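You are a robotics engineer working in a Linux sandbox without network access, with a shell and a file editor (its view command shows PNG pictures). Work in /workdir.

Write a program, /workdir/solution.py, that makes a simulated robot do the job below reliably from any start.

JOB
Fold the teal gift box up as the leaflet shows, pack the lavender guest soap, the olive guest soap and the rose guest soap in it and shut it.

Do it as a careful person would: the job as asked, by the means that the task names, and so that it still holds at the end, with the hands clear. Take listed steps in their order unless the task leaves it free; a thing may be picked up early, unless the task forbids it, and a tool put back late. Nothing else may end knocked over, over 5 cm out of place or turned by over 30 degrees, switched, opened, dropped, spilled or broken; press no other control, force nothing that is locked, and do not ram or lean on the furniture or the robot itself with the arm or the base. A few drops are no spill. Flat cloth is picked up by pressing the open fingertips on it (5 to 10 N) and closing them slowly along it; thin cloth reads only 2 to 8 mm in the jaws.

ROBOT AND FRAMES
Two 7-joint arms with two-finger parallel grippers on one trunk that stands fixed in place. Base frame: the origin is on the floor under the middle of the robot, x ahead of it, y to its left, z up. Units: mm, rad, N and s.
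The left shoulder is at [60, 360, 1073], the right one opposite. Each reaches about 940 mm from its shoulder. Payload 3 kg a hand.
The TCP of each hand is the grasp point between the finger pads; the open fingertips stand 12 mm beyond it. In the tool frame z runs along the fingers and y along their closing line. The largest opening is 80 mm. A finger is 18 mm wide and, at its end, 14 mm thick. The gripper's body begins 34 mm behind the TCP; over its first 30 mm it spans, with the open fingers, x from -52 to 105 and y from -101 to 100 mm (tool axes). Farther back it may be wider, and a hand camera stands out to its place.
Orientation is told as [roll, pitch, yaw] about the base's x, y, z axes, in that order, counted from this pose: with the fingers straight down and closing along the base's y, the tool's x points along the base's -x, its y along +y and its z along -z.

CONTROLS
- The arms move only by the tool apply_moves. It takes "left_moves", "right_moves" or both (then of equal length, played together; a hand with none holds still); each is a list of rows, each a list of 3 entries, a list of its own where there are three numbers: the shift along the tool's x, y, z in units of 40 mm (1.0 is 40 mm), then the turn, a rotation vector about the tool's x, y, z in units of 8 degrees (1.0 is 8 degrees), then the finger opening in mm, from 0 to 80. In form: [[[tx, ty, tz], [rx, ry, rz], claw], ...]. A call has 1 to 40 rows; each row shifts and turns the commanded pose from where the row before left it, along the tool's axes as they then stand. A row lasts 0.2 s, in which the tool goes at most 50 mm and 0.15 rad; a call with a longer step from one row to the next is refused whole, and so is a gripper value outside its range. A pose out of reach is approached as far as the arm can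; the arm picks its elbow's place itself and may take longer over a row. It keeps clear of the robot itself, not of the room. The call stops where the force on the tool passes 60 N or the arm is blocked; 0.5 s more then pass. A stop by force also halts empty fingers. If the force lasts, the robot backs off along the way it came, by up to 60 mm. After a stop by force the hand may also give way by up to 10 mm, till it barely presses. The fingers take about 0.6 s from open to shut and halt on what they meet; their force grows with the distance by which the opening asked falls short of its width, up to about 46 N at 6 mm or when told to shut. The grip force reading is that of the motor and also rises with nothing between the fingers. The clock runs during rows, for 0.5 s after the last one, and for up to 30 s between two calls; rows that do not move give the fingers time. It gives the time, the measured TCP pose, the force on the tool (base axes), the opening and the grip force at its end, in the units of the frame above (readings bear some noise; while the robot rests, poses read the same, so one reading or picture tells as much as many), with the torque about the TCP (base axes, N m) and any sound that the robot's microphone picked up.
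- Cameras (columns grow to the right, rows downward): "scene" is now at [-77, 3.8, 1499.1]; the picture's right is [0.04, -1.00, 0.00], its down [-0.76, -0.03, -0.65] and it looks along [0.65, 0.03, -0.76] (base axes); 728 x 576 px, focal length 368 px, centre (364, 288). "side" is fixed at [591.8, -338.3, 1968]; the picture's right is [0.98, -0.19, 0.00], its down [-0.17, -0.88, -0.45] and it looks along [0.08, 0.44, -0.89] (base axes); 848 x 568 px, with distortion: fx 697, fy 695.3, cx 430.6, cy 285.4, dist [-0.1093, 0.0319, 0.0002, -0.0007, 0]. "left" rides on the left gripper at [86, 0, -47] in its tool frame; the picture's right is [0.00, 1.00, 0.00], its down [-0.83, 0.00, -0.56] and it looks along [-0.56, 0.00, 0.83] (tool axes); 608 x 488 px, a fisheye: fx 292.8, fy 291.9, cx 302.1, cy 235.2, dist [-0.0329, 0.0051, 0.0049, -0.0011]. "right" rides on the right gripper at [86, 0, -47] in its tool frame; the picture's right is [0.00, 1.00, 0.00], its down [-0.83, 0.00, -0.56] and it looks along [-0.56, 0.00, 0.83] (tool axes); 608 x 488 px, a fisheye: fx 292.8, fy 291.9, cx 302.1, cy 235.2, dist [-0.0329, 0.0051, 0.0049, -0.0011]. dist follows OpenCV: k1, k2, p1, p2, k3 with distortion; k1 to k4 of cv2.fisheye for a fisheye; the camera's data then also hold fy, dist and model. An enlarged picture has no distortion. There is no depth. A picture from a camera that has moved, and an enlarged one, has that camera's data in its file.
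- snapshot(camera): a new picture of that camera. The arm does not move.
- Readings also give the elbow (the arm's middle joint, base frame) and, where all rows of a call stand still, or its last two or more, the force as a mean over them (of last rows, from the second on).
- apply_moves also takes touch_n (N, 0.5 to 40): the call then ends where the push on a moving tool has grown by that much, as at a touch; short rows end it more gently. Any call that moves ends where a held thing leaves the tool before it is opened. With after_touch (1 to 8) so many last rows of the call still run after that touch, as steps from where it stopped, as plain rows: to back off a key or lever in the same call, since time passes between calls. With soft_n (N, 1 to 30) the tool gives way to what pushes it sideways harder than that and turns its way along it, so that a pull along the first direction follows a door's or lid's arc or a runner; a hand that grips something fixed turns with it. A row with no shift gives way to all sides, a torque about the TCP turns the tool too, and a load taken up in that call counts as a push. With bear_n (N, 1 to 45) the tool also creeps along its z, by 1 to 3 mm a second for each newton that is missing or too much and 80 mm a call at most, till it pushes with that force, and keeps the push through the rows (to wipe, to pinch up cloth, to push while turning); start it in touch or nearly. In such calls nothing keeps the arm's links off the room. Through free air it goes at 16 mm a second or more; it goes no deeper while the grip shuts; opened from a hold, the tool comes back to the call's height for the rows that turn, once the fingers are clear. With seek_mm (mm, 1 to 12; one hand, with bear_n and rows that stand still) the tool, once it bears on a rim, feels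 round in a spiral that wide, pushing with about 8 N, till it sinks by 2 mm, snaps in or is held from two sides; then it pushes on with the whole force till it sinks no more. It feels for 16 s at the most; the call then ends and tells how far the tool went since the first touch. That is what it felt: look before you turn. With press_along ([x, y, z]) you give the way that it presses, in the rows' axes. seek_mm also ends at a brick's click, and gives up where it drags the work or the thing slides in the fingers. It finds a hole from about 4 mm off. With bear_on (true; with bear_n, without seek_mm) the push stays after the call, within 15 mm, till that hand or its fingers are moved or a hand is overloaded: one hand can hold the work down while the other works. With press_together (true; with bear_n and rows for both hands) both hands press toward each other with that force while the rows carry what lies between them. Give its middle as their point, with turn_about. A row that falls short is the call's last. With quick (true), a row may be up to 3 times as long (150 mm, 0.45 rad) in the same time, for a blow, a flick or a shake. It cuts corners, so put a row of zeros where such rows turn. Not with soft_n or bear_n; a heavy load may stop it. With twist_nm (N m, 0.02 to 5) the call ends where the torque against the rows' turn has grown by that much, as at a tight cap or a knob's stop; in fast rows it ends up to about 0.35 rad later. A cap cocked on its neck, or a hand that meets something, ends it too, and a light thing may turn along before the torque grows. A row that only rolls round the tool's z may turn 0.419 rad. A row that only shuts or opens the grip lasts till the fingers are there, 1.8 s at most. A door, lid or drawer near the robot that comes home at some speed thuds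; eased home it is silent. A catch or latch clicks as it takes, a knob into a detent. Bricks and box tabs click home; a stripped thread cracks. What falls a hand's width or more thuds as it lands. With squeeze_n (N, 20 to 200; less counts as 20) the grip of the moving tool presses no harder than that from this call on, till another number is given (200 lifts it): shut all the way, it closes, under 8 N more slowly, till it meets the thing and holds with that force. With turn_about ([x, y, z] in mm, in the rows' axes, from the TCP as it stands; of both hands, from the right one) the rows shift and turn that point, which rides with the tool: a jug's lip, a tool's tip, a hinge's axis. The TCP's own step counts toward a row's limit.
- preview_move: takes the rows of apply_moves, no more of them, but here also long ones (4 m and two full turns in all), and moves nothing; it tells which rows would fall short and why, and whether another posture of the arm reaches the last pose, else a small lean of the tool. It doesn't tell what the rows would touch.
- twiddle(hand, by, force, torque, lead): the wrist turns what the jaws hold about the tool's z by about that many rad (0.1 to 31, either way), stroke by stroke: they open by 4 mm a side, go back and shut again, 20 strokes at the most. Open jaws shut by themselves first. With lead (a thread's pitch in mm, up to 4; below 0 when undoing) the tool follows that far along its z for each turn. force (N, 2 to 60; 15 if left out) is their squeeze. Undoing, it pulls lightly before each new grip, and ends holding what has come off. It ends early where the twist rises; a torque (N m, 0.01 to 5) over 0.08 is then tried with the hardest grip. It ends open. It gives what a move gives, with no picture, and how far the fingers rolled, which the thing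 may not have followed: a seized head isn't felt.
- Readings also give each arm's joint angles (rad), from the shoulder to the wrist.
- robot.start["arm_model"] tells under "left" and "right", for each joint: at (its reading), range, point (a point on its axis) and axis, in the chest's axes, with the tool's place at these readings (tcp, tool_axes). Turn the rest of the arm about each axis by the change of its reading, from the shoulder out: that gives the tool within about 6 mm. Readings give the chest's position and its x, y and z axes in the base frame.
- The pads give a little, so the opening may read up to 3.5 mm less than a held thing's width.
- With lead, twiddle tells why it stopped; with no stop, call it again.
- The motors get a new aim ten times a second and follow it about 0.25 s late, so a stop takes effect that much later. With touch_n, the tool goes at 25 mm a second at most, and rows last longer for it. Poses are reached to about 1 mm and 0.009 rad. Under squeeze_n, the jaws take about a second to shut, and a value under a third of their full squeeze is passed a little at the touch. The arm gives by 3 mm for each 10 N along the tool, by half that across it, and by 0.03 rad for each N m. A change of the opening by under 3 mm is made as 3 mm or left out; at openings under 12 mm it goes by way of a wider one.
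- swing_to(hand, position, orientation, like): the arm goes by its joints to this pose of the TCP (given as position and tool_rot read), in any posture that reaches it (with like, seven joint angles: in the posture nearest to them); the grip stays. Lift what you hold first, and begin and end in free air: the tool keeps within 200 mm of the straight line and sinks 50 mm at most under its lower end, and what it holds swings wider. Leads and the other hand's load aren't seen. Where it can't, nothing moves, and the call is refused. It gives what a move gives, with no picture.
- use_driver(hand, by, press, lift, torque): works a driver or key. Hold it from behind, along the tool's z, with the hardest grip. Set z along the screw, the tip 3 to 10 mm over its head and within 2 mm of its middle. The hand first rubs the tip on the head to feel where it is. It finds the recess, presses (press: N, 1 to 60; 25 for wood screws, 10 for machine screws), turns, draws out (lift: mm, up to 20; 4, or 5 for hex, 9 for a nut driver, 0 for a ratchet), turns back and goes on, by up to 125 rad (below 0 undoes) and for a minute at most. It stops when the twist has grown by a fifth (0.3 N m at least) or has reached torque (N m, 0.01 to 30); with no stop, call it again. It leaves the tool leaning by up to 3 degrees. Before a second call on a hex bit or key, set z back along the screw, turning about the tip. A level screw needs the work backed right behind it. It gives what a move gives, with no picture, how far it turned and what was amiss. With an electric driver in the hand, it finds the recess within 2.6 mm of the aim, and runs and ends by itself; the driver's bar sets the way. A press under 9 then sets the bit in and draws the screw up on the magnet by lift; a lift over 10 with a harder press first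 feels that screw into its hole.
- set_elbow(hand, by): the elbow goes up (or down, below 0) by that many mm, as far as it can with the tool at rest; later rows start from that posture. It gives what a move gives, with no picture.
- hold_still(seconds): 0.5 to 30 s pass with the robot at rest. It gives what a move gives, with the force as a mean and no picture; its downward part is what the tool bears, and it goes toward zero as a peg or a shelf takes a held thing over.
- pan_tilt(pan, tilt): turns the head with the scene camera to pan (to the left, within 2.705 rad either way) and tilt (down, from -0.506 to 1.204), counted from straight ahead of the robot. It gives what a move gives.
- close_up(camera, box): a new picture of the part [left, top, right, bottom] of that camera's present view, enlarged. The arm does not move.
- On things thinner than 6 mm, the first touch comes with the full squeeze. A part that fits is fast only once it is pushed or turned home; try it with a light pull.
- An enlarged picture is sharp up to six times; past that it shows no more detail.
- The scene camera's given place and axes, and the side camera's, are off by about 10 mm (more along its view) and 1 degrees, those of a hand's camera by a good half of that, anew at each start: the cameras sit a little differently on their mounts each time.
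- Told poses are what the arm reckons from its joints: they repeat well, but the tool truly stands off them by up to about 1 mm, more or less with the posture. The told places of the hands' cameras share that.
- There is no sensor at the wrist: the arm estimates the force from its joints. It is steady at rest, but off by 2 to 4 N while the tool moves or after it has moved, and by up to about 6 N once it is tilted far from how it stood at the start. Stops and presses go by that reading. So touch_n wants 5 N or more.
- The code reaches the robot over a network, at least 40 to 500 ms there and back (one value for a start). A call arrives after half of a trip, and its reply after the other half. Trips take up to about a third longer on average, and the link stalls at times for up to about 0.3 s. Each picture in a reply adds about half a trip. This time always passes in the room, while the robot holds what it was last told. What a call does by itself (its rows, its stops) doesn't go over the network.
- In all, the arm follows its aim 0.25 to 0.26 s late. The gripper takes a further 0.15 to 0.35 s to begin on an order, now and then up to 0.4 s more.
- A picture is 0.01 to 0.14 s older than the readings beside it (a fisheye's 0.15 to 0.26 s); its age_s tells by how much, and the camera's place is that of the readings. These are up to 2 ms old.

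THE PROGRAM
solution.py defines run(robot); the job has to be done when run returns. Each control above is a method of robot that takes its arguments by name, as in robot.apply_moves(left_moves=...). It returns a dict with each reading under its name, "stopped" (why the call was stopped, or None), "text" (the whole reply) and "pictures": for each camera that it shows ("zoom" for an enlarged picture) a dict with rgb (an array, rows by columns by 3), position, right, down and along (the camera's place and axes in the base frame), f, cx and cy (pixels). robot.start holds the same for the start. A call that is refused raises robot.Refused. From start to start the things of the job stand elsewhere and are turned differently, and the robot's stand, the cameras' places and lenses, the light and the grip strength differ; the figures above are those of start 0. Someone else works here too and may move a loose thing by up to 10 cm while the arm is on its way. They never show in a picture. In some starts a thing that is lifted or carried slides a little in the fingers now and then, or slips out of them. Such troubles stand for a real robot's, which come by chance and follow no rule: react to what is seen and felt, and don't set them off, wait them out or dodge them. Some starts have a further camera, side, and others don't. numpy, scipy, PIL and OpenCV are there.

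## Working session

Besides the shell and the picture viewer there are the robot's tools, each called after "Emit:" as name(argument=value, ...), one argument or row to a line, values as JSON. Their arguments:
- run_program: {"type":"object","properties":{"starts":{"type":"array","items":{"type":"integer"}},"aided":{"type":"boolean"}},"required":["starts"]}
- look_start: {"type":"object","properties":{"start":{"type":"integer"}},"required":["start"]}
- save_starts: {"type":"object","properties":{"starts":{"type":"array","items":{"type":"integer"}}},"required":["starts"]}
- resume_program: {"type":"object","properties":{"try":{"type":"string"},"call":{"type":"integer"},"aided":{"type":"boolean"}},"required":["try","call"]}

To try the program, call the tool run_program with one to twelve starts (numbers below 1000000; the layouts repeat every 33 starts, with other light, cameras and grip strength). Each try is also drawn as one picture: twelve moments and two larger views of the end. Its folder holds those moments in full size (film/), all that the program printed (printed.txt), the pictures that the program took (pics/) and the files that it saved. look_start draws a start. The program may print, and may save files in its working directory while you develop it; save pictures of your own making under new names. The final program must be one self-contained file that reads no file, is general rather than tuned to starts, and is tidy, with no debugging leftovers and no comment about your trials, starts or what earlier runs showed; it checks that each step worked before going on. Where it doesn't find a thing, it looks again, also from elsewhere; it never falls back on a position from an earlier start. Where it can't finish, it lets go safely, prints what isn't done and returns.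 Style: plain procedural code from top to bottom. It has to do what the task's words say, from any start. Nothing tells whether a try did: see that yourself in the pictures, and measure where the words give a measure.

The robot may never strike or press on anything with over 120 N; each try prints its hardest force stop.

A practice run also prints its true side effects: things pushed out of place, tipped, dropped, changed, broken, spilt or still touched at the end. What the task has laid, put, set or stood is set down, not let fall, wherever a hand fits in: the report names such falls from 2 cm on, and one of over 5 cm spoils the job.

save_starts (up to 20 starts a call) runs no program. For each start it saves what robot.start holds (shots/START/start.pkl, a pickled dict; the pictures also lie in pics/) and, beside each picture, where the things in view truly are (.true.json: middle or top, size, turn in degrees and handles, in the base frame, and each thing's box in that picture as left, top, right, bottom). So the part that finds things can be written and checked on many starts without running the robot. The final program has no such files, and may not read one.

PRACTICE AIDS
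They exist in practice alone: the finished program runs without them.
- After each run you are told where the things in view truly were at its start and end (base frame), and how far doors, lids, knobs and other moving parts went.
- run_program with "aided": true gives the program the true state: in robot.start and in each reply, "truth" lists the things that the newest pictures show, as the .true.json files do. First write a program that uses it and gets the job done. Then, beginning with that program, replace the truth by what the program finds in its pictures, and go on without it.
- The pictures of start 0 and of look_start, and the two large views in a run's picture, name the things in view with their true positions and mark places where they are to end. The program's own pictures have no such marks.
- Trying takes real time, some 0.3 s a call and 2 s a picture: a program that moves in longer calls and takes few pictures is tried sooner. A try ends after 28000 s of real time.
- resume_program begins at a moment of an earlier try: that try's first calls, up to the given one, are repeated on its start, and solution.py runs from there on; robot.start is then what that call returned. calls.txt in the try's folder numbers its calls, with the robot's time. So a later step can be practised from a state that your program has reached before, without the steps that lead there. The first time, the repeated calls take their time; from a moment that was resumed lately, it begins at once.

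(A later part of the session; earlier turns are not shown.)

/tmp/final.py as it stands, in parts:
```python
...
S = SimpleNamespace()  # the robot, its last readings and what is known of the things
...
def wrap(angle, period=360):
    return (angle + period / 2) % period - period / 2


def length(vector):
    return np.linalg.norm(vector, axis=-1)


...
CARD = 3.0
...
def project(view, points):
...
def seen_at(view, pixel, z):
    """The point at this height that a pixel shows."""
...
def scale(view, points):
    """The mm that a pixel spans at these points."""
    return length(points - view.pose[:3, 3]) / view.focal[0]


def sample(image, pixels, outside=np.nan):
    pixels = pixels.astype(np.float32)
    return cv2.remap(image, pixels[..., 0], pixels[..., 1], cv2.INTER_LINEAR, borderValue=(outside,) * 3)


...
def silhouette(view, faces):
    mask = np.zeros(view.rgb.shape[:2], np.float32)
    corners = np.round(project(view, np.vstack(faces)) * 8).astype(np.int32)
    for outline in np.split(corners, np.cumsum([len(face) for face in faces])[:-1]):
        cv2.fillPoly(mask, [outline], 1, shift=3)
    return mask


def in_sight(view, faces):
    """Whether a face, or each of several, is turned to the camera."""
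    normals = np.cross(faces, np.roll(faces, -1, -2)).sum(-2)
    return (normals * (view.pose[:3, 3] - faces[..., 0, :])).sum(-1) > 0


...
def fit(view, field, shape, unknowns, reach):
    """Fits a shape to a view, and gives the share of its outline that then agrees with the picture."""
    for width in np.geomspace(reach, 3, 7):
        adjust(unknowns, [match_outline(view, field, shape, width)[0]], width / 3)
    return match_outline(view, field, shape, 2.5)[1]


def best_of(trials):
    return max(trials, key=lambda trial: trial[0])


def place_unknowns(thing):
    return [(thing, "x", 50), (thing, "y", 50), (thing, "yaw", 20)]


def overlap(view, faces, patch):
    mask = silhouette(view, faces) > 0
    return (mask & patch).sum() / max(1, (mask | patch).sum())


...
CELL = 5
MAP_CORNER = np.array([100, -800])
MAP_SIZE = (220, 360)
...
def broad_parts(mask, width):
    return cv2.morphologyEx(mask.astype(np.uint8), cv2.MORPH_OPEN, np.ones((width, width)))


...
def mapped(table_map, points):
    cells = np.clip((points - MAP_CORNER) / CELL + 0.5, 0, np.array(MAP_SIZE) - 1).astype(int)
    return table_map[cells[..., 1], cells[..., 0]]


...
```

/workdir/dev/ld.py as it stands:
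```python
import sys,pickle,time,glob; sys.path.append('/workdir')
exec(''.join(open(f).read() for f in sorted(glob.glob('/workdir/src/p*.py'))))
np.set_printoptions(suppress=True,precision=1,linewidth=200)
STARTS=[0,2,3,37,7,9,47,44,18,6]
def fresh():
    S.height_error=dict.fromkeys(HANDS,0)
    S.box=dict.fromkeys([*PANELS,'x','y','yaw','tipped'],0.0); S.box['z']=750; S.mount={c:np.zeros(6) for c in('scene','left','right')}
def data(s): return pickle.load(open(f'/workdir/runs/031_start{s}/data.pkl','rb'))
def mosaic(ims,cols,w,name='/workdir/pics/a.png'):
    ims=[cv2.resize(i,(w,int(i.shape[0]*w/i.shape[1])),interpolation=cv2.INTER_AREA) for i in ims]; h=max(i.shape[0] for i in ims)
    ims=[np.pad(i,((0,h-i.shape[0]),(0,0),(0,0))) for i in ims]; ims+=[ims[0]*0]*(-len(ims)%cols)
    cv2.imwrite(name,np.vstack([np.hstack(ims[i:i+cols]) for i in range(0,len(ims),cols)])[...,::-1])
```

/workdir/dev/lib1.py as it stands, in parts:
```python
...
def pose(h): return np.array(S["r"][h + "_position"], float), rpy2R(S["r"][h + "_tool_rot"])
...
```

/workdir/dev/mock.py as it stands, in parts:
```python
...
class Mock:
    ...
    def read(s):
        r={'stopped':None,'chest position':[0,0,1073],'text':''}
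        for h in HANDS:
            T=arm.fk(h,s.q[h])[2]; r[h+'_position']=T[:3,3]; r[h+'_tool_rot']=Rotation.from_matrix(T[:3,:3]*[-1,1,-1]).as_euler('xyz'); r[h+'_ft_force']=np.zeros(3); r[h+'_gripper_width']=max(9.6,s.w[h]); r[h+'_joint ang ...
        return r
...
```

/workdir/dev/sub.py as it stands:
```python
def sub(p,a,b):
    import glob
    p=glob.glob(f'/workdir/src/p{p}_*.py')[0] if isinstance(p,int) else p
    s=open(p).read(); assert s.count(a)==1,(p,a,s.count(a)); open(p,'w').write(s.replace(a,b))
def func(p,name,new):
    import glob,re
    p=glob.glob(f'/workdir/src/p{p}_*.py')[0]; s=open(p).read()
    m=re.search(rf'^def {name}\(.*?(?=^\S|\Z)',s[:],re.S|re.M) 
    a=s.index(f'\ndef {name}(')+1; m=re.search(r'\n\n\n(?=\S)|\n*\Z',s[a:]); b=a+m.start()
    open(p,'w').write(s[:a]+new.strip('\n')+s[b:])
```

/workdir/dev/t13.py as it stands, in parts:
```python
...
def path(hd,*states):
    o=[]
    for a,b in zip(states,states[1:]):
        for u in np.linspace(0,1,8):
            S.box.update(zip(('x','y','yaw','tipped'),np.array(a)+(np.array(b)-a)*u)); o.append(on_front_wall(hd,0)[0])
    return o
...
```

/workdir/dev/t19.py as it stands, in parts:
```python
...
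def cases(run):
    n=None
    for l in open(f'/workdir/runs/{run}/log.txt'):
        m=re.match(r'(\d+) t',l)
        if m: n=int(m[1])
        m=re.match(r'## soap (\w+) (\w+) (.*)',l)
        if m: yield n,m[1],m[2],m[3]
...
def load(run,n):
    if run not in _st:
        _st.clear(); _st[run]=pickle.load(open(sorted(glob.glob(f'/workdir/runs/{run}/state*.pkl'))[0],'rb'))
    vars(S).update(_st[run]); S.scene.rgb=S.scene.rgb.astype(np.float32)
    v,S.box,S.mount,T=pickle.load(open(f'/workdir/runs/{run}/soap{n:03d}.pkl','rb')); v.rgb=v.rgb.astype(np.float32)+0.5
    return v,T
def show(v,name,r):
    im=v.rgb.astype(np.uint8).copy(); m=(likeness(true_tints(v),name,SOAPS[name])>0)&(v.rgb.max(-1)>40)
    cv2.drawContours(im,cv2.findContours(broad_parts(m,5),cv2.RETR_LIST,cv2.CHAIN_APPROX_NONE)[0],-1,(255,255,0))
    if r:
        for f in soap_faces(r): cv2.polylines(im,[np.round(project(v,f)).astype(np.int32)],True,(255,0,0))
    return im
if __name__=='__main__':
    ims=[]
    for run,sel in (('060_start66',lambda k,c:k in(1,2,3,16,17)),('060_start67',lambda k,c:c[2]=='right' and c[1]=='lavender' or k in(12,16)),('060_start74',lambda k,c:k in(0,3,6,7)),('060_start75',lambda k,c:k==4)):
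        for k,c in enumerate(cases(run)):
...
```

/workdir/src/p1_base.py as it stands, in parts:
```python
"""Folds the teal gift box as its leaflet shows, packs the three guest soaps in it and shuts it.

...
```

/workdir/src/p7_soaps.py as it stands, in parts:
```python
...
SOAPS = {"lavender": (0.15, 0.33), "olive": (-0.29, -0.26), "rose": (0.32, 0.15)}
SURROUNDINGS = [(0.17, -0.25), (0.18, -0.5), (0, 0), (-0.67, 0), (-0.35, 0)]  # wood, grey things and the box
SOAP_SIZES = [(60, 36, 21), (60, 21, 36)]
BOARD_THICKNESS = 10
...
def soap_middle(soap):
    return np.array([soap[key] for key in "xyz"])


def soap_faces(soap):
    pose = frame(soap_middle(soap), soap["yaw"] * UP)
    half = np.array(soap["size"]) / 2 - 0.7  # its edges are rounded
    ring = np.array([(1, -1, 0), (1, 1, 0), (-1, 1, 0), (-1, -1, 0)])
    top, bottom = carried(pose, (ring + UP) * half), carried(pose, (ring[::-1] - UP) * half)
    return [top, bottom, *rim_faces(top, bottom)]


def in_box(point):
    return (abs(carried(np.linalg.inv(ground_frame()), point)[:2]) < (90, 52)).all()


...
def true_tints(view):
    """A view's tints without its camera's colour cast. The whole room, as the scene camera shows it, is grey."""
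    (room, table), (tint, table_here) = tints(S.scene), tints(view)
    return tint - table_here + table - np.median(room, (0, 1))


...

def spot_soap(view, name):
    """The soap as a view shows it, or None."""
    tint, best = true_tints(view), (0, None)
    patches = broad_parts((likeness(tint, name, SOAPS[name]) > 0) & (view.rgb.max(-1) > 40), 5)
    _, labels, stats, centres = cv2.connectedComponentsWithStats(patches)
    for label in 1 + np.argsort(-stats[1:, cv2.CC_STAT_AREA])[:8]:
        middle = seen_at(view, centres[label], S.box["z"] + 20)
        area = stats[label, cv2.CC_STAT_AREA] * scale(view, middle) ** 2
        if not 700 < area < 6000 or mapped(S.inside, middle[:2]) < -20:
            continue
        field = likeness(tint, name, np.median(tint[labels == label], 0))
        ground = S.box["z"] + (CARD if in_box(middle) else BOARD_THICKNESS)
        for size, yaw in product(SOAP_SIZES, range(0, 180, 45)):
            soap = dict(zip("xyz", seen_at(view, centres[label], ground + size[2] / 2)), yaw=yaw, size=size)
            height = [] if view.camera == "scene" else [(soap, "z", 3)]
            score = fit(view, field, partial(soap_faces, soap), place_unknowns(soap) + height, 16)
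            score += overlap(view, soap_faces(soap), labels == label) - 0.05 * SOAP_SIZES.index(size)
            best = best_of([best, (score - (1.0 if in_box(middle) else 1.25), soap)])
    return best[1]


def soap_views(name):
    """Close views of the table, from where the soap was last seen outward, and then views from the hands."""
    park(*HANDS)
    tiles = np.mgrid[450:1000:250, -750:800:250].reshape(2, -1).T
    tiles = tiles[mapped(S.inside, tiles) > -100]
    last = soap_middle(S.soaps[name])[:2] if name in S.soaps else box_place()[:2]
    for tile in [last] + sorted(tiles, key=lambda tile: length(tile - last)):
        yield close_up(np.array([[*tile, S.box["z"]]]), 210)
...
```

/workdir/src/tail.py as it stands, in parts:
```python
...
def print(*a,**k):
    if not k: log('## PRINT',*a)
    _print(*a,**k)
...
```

View /workdir/pics/a.png

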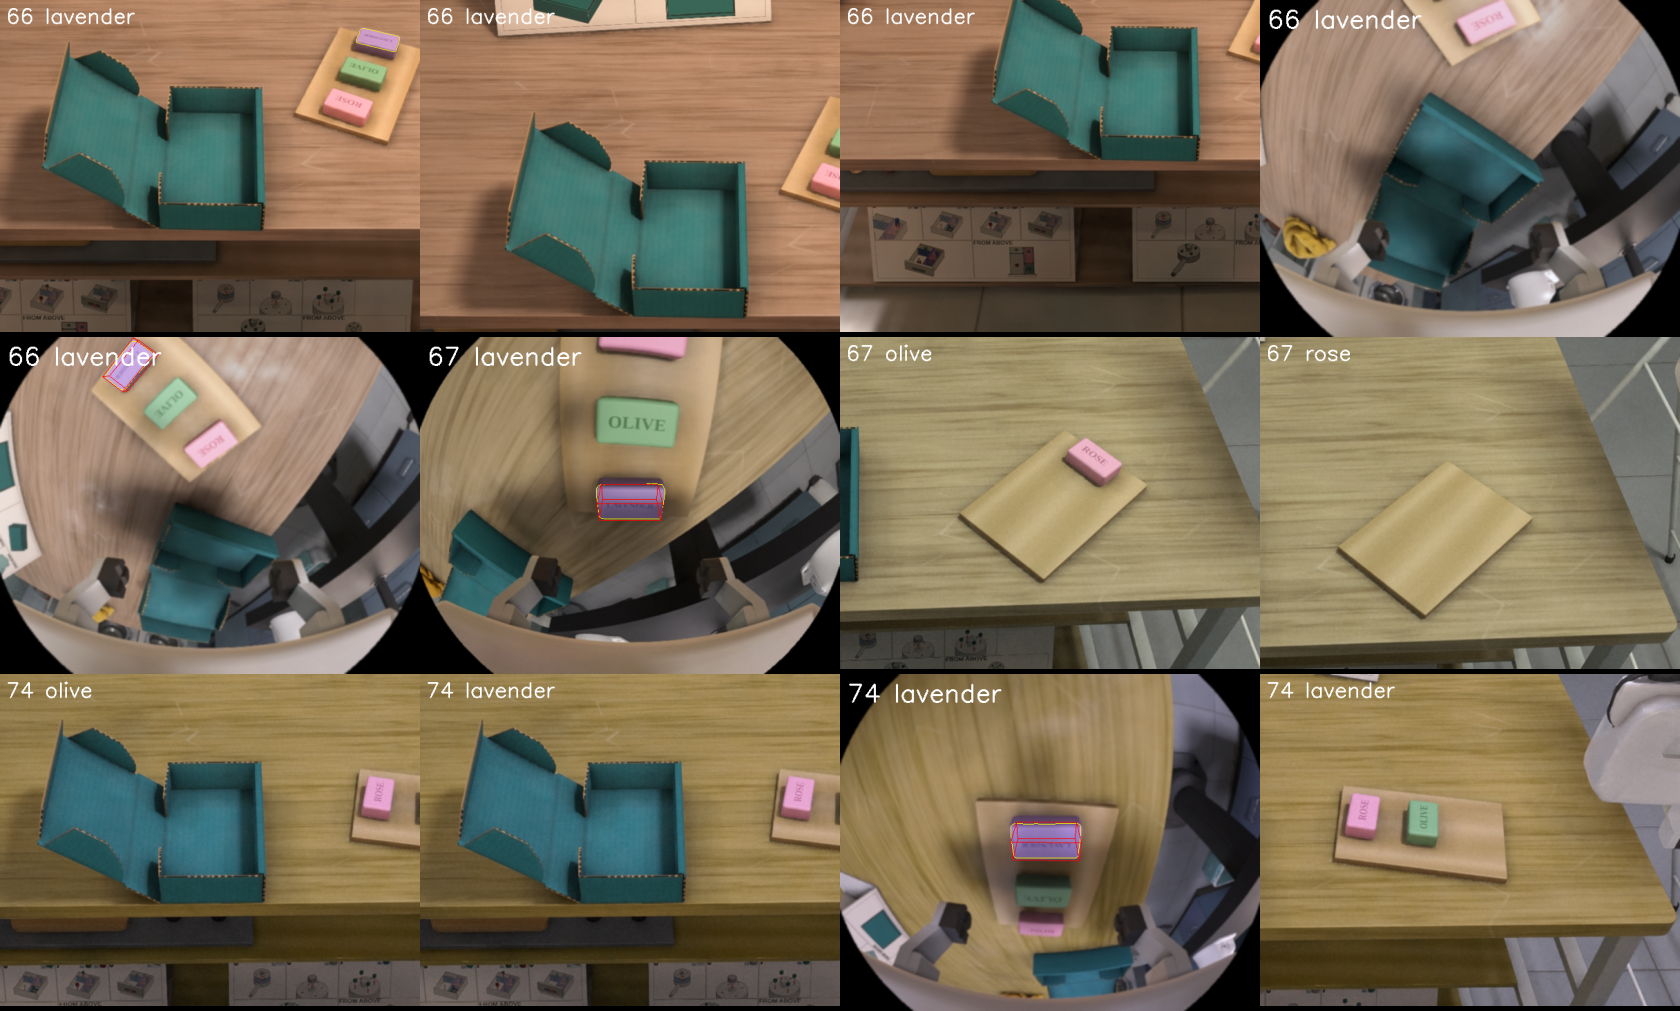

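```bash
cd /workdir && cat > dev/t20.py <<'EOF'
exec(open('/workdir/dev/t19.py').read().split("\nif __name__")[0])
TRUE={66:[(842,-42,763,80),(772,-26,763,77),(702,-10,763,74)],67:[(476,-48,767,-125),(533,-92,767,-128),(589,-136,767,-131)],68:[(825,20,756,83),(755,32,756,80),(684,44,756,77)],69:[(590,-342,769,93),(518,-342,769,90),(446,-341,769,87)],70:[(886,-60,755,107),(816,-77,755,104),(746,-95,755,101)],74:[(682,-241,770,-3),(689,-169,770,-6),(696,-97,770,-9)],75:[(695,26,755,136),(643,-23,755,133),(590,-72,755,130)]}
def allcases():
    for d in sorted(glob.glob('/workdir/runs/05[589]_*')+glob.glob('/workdir/runs/060_*')):
        run=os.path.basename(d); took=set()
        for n,name,cam,res in cases(run):
            v,T=load(run,n); t=T.get(name+' guest soap')
            if t: 
                if t.get('tilt',0)>5: continue
                t=(*t['centre'],t['yaw'])
            elif run[:3]=='060' and int(run[-2:]) in TRUE and name not in took:
                t=TRUE[int(run[-2:])][list(SOAPS).index(name)]
                if cam!='scene' and length(v.pose[:3,3]-t[:3])<190: took.add(name)
            else: continue
            t=dict(zip(['x','y','z','yaw'],t),size=(60,36,21)); p=project(v,np.vstack(soap_faces(t)))
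            inview=(p>0).all() and (p<v.rgb.shape[1::-1]).all()
            yield run,n,name,v,t,inview
if __name__=='__main__':
  np.set_printoptions(precision=2); seen=set()
  for run,n,name,v,t,inview in allcases():
    key=(run,v.camera=='scene')
    if name!='lavender' or not inview or in_box(soap_middle(t)) or key in seen: continue
    seen.add(key); ti=true_tints(v); F=soap_faces(t); o=[]
    for f in F:
        if in_sight(v,f):
            m=cv2.erode(silhouette(v,[f]),np.ones((5,5)))>0
            if m.sum()>30: o.append(f"{np.median(ti[m],0)} {np.median(v.rgb[m].max(-1)):.0f}")
    s=silhouette(v,F); ring=(cv2.dilate(s,np.ones((21,21)))-cv2.dilate(s,np.ones((9,9))))>0
    print(run[4:],v.camera,*o,'ring',np.median(ti[ring],0),np.percentile(ti[ring][:,1],95).round(2))
EOF
python dev/t20.py
```

```text
start11 scene [0.13 0.29] 208 [0.2  0.24] 124 [0.2  0.22] 112 ring [ 0.13 -0.32] -0.26
start11 right [0.14 0.28] 174 [0.2  0.23] 124 ring [ 0.17 -0.34] -0.27
start5 scene [0.15 0.34] 192 [0.25 0.27] 124 ring [ 0.15 -0.3 ] -0.24
start5 right [0.23 0.29] 144 [0.28 0.24] 134 ring [ 0.2 -0.3] -0.24
start8 scene [0.13 0.34] 202 [0.18 0.26] 104 [0.26 0.22] 98 ring [ 0.16 -0.28] -0.2
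start8 right [0.19 0.26] 188 [0.26 0.2 ] 108 ring [ 0.19 -0.37] -0.28
start9 scene [0.15 0.31] 190 [0.19 0.34] 136 [0.19 0.3 ] 106 ring [ 0.18 -0.26] -0.13
start9 right [0.17 0.34] 188 [0.23 0.32] 110 ring [ 0.2  -0.26] -0.11
start14 scene [0.12 0.28] 158 [0.19 0.25] 96 [0.19 0.26] 94 ring [ 0.15 -0.3 ] -0.25
start14 right [0.15 0.31] 160 [0.21 0.29] 118 ring [ 0.17 -0.33] -0.24
start5 scene [0.15 0.34] 192 [0.25 0.27] 124 ring [ 0.15 -0.29] -0.23
start5 right [0.23 0.29] 138 [0.28 0.24] 132 ring [ 0.2 -0.3] -0.24
start6 scene [0.12 0.33] 188 [0.22 0.26] 80 ring [ 0.14 -0.28] -0.22
start6 right [0.17 0.35] 128 [0.23 0.29] 80 ring [ 0.17 -0.34] -0.28
start13 scene [0.12 0.3 ] 170 [0.19 0.23] 92 ring [ 0.17 -0.28] -0.14
start13 right [0.14 0.32] 170 [0.22 0.25] 114 ring [ 0.2  -0.31] -0.25
start15 scene [0.15 0.36] 214 [0.25 0.29] 104 [0.23 0.34] 120 ring [ 0.17 -0.32] -0.26
start15 right [0.25 0.35] 148 [0.3  0.25] 94 ring [ 0.24 -0.3 ] -0.2
start16 scene [0.13 0.31] 194 [0.24 0.16] 74 ring [ 0.13 -0.32] -0.27
start16 right [0.19 0.33] 122 [0.25 0.17] 76 ring [ 0.14 -0.34] -0.26
start18 scene [0.1  0.28] 174 [0.15 0.27] 110 ring [ 0.16 -0.27] -0.21
start18 right [0.13 0.37] 130 [0.16 0.35] 106 ring [ 0.18 -0.31] -0.23
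start19 scene [0.14 0.32] 236 [0.22 0.25] 128 [0.24 0.26] 112 ring [ 0.16 -0.26] -0.23
start19 right [0.16 0.25] 192 [0.26 0.19] 124 ring [ 0.19 -0.35] -0.24
start43 scene [0.14 0.3 ] 226 [0.22 0.18] 94 [0.19 0.18] 106 ring [ 0.15 -0.28] -0.23
start43 right [0.12 0.23] 170 [0.19 0.13] 84 ring [ 0.16 -0.27] -0.22
start45 scene [0.13 0.34] 192 [0.22 0.28] 120 [0.2  0.31] 106 ring [ 0.2  -0.32] -0.23
start45 right [0.16 0.27] 152 ring [ 0.23 -0.29] -0.22
start47 scene [0.12 0.31] 154 [0.17 0.23] 78 [0.18 0.21] 72 ring [ 0.13 -0.32] -0.26
start47 right [0.13 0.31] 140 [0.2  0.25] 90 ring [ 0.15 -0.32] -0.24
start66 scene [0.15 0.35] 208 [0.26 0.17] 96 ring [ 0.16 -0.24] -0.16
start66 right [0.17 0.27] 226 [ 0.17 -0.19] 142 ring [ 0.16 -0.23] -0.16
start67 scene [0.12 0.28] 200 [0.21 0.23] 84 [0.18 0.22] 106 ring [ 0.13 -0.28] -0.25
start67 right [0.13 0.34] 132 [0.21 0.2 ] 78 ring [ 0.14 -0.3 ] -0.24
start68 scene [0.15 0.33] 214 [0.21 0.2 ] 96 ring [ 0.14 -0.37] -0.3
start68 left [0.16 0.22] 238 ring [ 0.16 -0.39] -0.29
start69 scene [0.15 0.32] 172 [0.2  0.26] 94 [0.2  0.26] 86 ring [ 0.14 -0.35] -0.27
start69 right [0.14 0.16] 174 [0.18 0.1 ] 94 ring [ 0.18 -0.41] -0.36
start70 scene [0.11 0.33] 178 [0.17 0.26] 116 [0.16 0.28] 94 ring [ 0.16 -0.25] -0.19
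start70 right [0.11 0.31] 144 ring [ 0.15 -0.19] -0.14
start74 scene [0.12 0.33] 222 [0.17 0.29] 112 [0.25 0.22] 104 ring [ 0.15 -0.33] -0.28
start74 right [0.18 0.27] 176 [0.26 0.19] 100 ring [ 0.17 -0.39] -0.3
start75 scene [0.15 0.37] 164 [0.27 0.28] 94 [0.22 0.29] 82 ring [ 0.14 -0.36] -0.3
start75 right [0.18 0.28] 138 [0.24 0.2 ] 74 ring [ 0.16 -0.37] -0.32
```

```bash
cd /workdir && cat > dev/t21.py <<'EOF'
exec(open('/workdir/dev/t20.py').read().split("\nif __name__")[0])
import collections; C=collections.Counter(); E=collections.defaultdict(list)
part=int(sys.argv[1])
for k,(run,n,name,v,t,inview) in enumerate(allcases()):
    if k%2!=part: continue
    S.soaps={}
    r=spot_soap(v,name); kind=('hand' if v.camera!='scene' else 'scene')+('-box' if in_box(soap_middle(t)) else '')
    if not inview:
        if r and length(soap_middle(r)-soap_middle(t))>30: print('FALSE',run,n,name,kind,soap_middle(r),soap_middle(t))
        continue
    if not r: print('none',run,n,name,kind); C[kind,'none']+=1; continue
    e=soap_middle(r)-soap_middle(t); C[kind,r['size'][1]]+=1; E[kind].append([length(e[:2]),abs(e[2]),abs(wrap(r['yaw']-t['yaw'],180))])
    if kind!='scene-box' and (r['size'][1]!=36 or length(e)>5): print('off',run,n,name,kind,e,r['size'])
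print(C)
for k in E: print(k,np.mean(E[k],0),np.max(E[k],0))
EOF
export OMP_NUM_THREADS=1; (timeout 560 python dev/t21.py 0 > /tmp/o0 2>&1 & timeout 560 python dev/t21.py 1 > /tmp/o1 2>&1; wait); cat /tmp/o0 /tmp/o1
```

```text
off 055_start5 461 lavender scene [-6.4  3.4  7.6] (60, 21, 36)
off 055_start8 445 lavender scene [16.3 -1.  -0.3] (60, 36, 21)
off 059_start16 505 lavender hand [ 5.2 -0.7 -5.2] (60, 21, 36)
off 059_start16 526 olive scene [-4.7  3.2  7. ] (60, 21, 36)
off 059_start19 397 lavender hand [ 5.2  8.2 -9.9] (60, 21, 36)
none 060_start66 378 lavender scene
none 060_start66 386 lavender scene
off 060_start67 376 lavender hand [-9.   5.5 -9.7] (60, 21, 36)
off 060_start70 396 lavender hand [0.  0.6 6.7] (60, 36, 21)
off 060_start74 510 lavender scene [18.5 -1.7 -0.4] (60, 36, 21)
off 060_start75 465 lavender hand [ 0.7 -1.7  2.4] (60, 21, 36)
Counter({('scene', 36): 48, ('hand', 36): 34, ('scene-box', 36): 25, ('scene-box', 21): 10, ('hand', 21): 4, ('scene', 21): 2, ('scene', 'none'): 2})
scene [2.3 0.9 0.6] [18.6  7.6  2.4]
hand [2.  2.2 0.4] [10.5  9.9  2.2]
scene-box [2.5 2.4 0.6] [13.6  7.6  5.5]
off 055_start8 449 lavender hand [-1.   7.7 -7.8] (60, 21, 36)
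off 058_start5 412 lavender scene [-5.7  2.5  7.8] (60, 21, 36)
off 059_start15 370 lavender hand [ -4.8   7.2 -12.1] (60, 21, 36)
off 059_start16 501 lavender scene [15.  -4.6 -0.5] (60, 36, 21)
off 059_start16 530 olive hand [ 3.2  0.1 -3.9] (60, 36, 21)
off 059_start16 549 rose scene [-4.7  2.9  7. ] (60, 21, 36)
none 060_start66 381 lavender scene
none 060_start66 387 lavender scene
none 060_start66 389 lavender scene
off 060_start66 407 lavender hand [ 1.9 -0.   6. ] (60, 36, 21)
off 060_start68 412 lavender hand [ 0.6 -1.6  6.6] (60, 36, 21)
off 060_start74 514 lavender hand [ 0.7  9.  -5.8] (60, 21, 36)
Counter({('scene', 36): 52, ('hand', 36): 28, ('scene-box', 36): 23, ('scene-box', 21): 7, ('hand', 21): 3, ('scene', 'none'): 3, ('scene', 21): 2})
scene [2.  0.8 0.6] [15.7  7.8  1.6]
hand [2.4 2.3 0.4] [ 9.1 12.1  1. ]
scene-box [2.6 2.1 0.7] [11.5  7.9  4.1]
```

```bash
cd /workdir && python - <<'EOF'
exec(open('dev/sub.py').read())
func(7,'likeness','''
def likeness(tint, colour, other_soaps):
    """Above zero where a tint is nearer to this colour than to those of the surroundings and these soaps."""
    others = SURROUNDINGS + [SOAPS[name] for name in other_soaps]
    return (np.min([length(tint - rival) for rival in others], 0) - length(tint - colour)).astype(np.float32)
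''')
func(7,'spot_soap','''
def spot_soap(view, name):
    """The soap as a view shows it, or None."""
    tint, best = true_tints(view), (0, None)
    patches = broad_parts((likeness(tint, SOAPS[name], SOAPS.keys() - {name}) > 0) & (view.rgb.max(-1) > 40), 5)
    _, labels, stats, centres = cv2.connectedComponentsWithStats(patches)
    cut_off = np.union1d(labels[[0, -1]], labels[:, [0, -1]])
    for label in 1 + np.argsort(-stats[1:, cv2.CC_STAT_AREA])[:8]:
        patch, middle = labels == label, seen_at(view, centres[label], S.box["z"] + 20)
        area = patch.sum() * scale(view, middle) ** 2
        if label in cut_off or not 700 < area < 6000 or mapped(S.inside, middle[:2]) < -20:
            continue
        # A soap's shaded sides can have another soap's colour, so only its neighbours' colours bound it.
        neighbours = {other_name for other_name, soap in S.soaps.items() if length(soap_middle(soap) - middle) < 65}
        field = likeness(tint, np.median(tint[patch], 0), neighbours - {name})
        parts = cv2.connectedComponents(broad_parts((field > 0) | patch, 5))[1]
        whole = parts == parts[patch].max()
        ground = S.box["z"] + (CARD if in_box(middle) else BOARD_THICKNESS)
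        for size, yaw in product(SOAP_SIZES, range(0, 180, 45)):
            soap = dict(zip("xyz", seen_at(view, centres[label], ground + size[2] / 2)), yaw=yaw, size=size)
            height = [] if view.camera == "scene" else [(soap, "z", 3)]
            score = fit(view, field, partial(soap_faces, soap), place_unknowns(soap) + height, 16)
            score += overlap(view, soap_faces(soap), whole) - 0.05 * SOAP_SIZES.index(size)
            top = silhouette(view, soap_faces(soap)[:1]) > 0
            if patch[top].sum() > top.sum() / 2:
                best = best_of([best, (score - (1.0 if in_box(middle) else 1.25), soap)])
    return best[1]
''')
s=open('dev/t19.py').read().replace("likeness(true_tints(v),name,SOAPS[name])","likeness(true_tints(v),SOAPS[name],SOAPS.keys()-{name})"); open('dev/t19.py','w').write(s)
EOF
export OMP_NUM_THREADS=1; (timeout 560 python dev/t21.py 0 > /tmp/o0 2>&1 & timeout 560 python dev/t21.py 1 > /tmp/o1 2>&1; wait); cat /tmp/o0 /tmp/o1
```

```text
none 055_start11 471 olive scene-box
off 059_start16 526 olive scene [-4.7  3.2  7. ] (60, 21, 36)
off 060_start70 396 lavender hand [-0.   0.6  6.2] (60, 36, 21)
Counter({('scene', 36): 51, ('hand', 36): 38, ('scene-box', 36): 24, ('scene-box', 21): 10, ('scene-box', 'none'): 1, ('scene', 21): 1})
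scene [1.6 0.7 0.6] [5.6 7.  2.4]
hand [1.5 1.7 0.3] [3.1 6.2 0.6]
scene-box [2.5 2.4 0.5] [11.9  7.6  2.8]
off 059_start16 530 olive hand [ 3.2  0.1 -3.9] (60, 36, 21)
off 059_start16 549 rose scene [-4.7  2.9  7. ] (60, 21, 36)
off 060_start68 412 lavender hand [ 0.5 -1.5  5.6] (60, 36, 21)
Counter({('scene', 36): 56, ('hand', 36): 31, ('scene-box', 36): 22, ('scene-box', 21): 8, ('scene', 21): 1})
scene [1.7 0.7 0.6] [5.6 7.  3.2]
hand [1.7 1.6 0.3] [3.2 5.6 0.8]
scene-box [3.  2.4 0.5] [12.   7.9  2. ]
```

```bash
cd /workdir && cat > dev/t22.py <<'EOF'
exec(open('/workdir/dev/t19.py').read().split("\nif __name")[0])
ims=[]
L=[('055_start11',471,'olive'),('059_start16',526,'olive'),('059_start16',549,'rose')]
for run in ('060_start68','060_start73','060_start74'):
    L+=[(run,c[0],c[1]) for c in list(cases(run))[-3:]]
for run,n,name in L:
    v,T=load(run,n); S.soaps={}; r=spot_soap(v,name); im=show(v,name,r); h,w=im.shape[:2]
    c=project(v,soap_middle(r)) if r else project(v,np.array(T[name+' guest soap']['centre'])); c=np.clip(c.astype(int),150,[w-150,h-150]); im=im[c[1]-150:c[1]+150,c[0]-150:c[0]+150].copy()
    cv2.putText(im,f'{run[-2:]} {name}',(10,20),0,0.6,(255,255,255),1); ims.append(im)
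mosaic(ims[:12],4,360)
EOF
python dev/t22.py
```

```text
(no output)
```

View /workdir/pics/a.png

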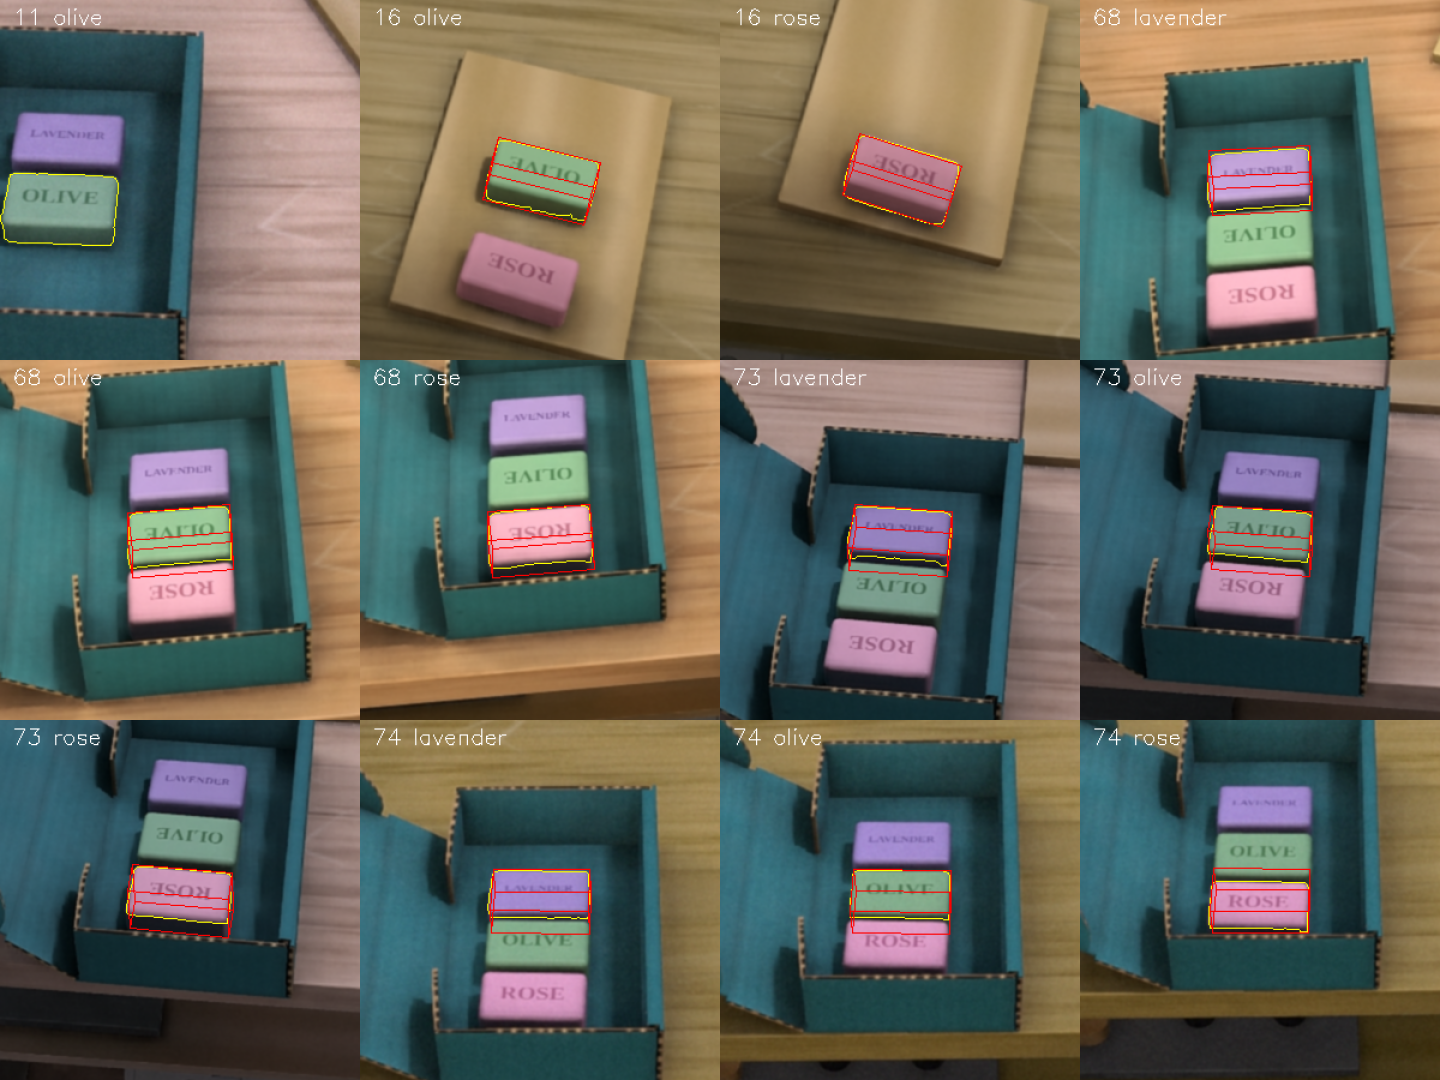

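```bash
cd /workdir && cat > dev/t23.py <<'EOF'
exec(open('/workdir/dev/t19.py').read().split("\nif __name")[0])
ims=[]
for run in sys.argv[1:]:
    vars(S).update(pickle.load(open(sorted(glob.glob(f'/workdir/runs/{run}/state*.pkl'))[0],'rb'))); S.scene.rgb=S.scene.rgb.astype(np.float32)
    cells = MAP_CORNER + CELL * np.indices(MAP_SIZE).T
    im=sample(S.scene.rgb,project(S.scene, np.insert(cells.astype(float), 2, S.box["z"], -1)),0).astype(np.uint8)
    im=cv2.resize(im,None,fx=3,fy=3)
    for m,c in ((S.room==0,(255,0,0)),(S.room<50,(255,255,0)),(S.inside>0,(0,0,255))):
        cv2.drawContours(im,cv2.findContours(cv2.resize(m.astype(np.uint8),None,fx=3,fy=3,interpolation=0),cv2.RETR_LIST,cv2.CHAIN_APPROX_NONE)[0],-1,c)
    im=np.ascontiguousarray(im.transpose(1,0,2)[::-1,::-1])[:580]; cv2.putText(im,run,(10,40),0,1,(255,255,255),2); ims.append(im)
mosaic(ims,2,760)
EOF
python dev/t23.py 060_start{66,67,68,69,70,73,74,75}
```

```text
(no output)
```

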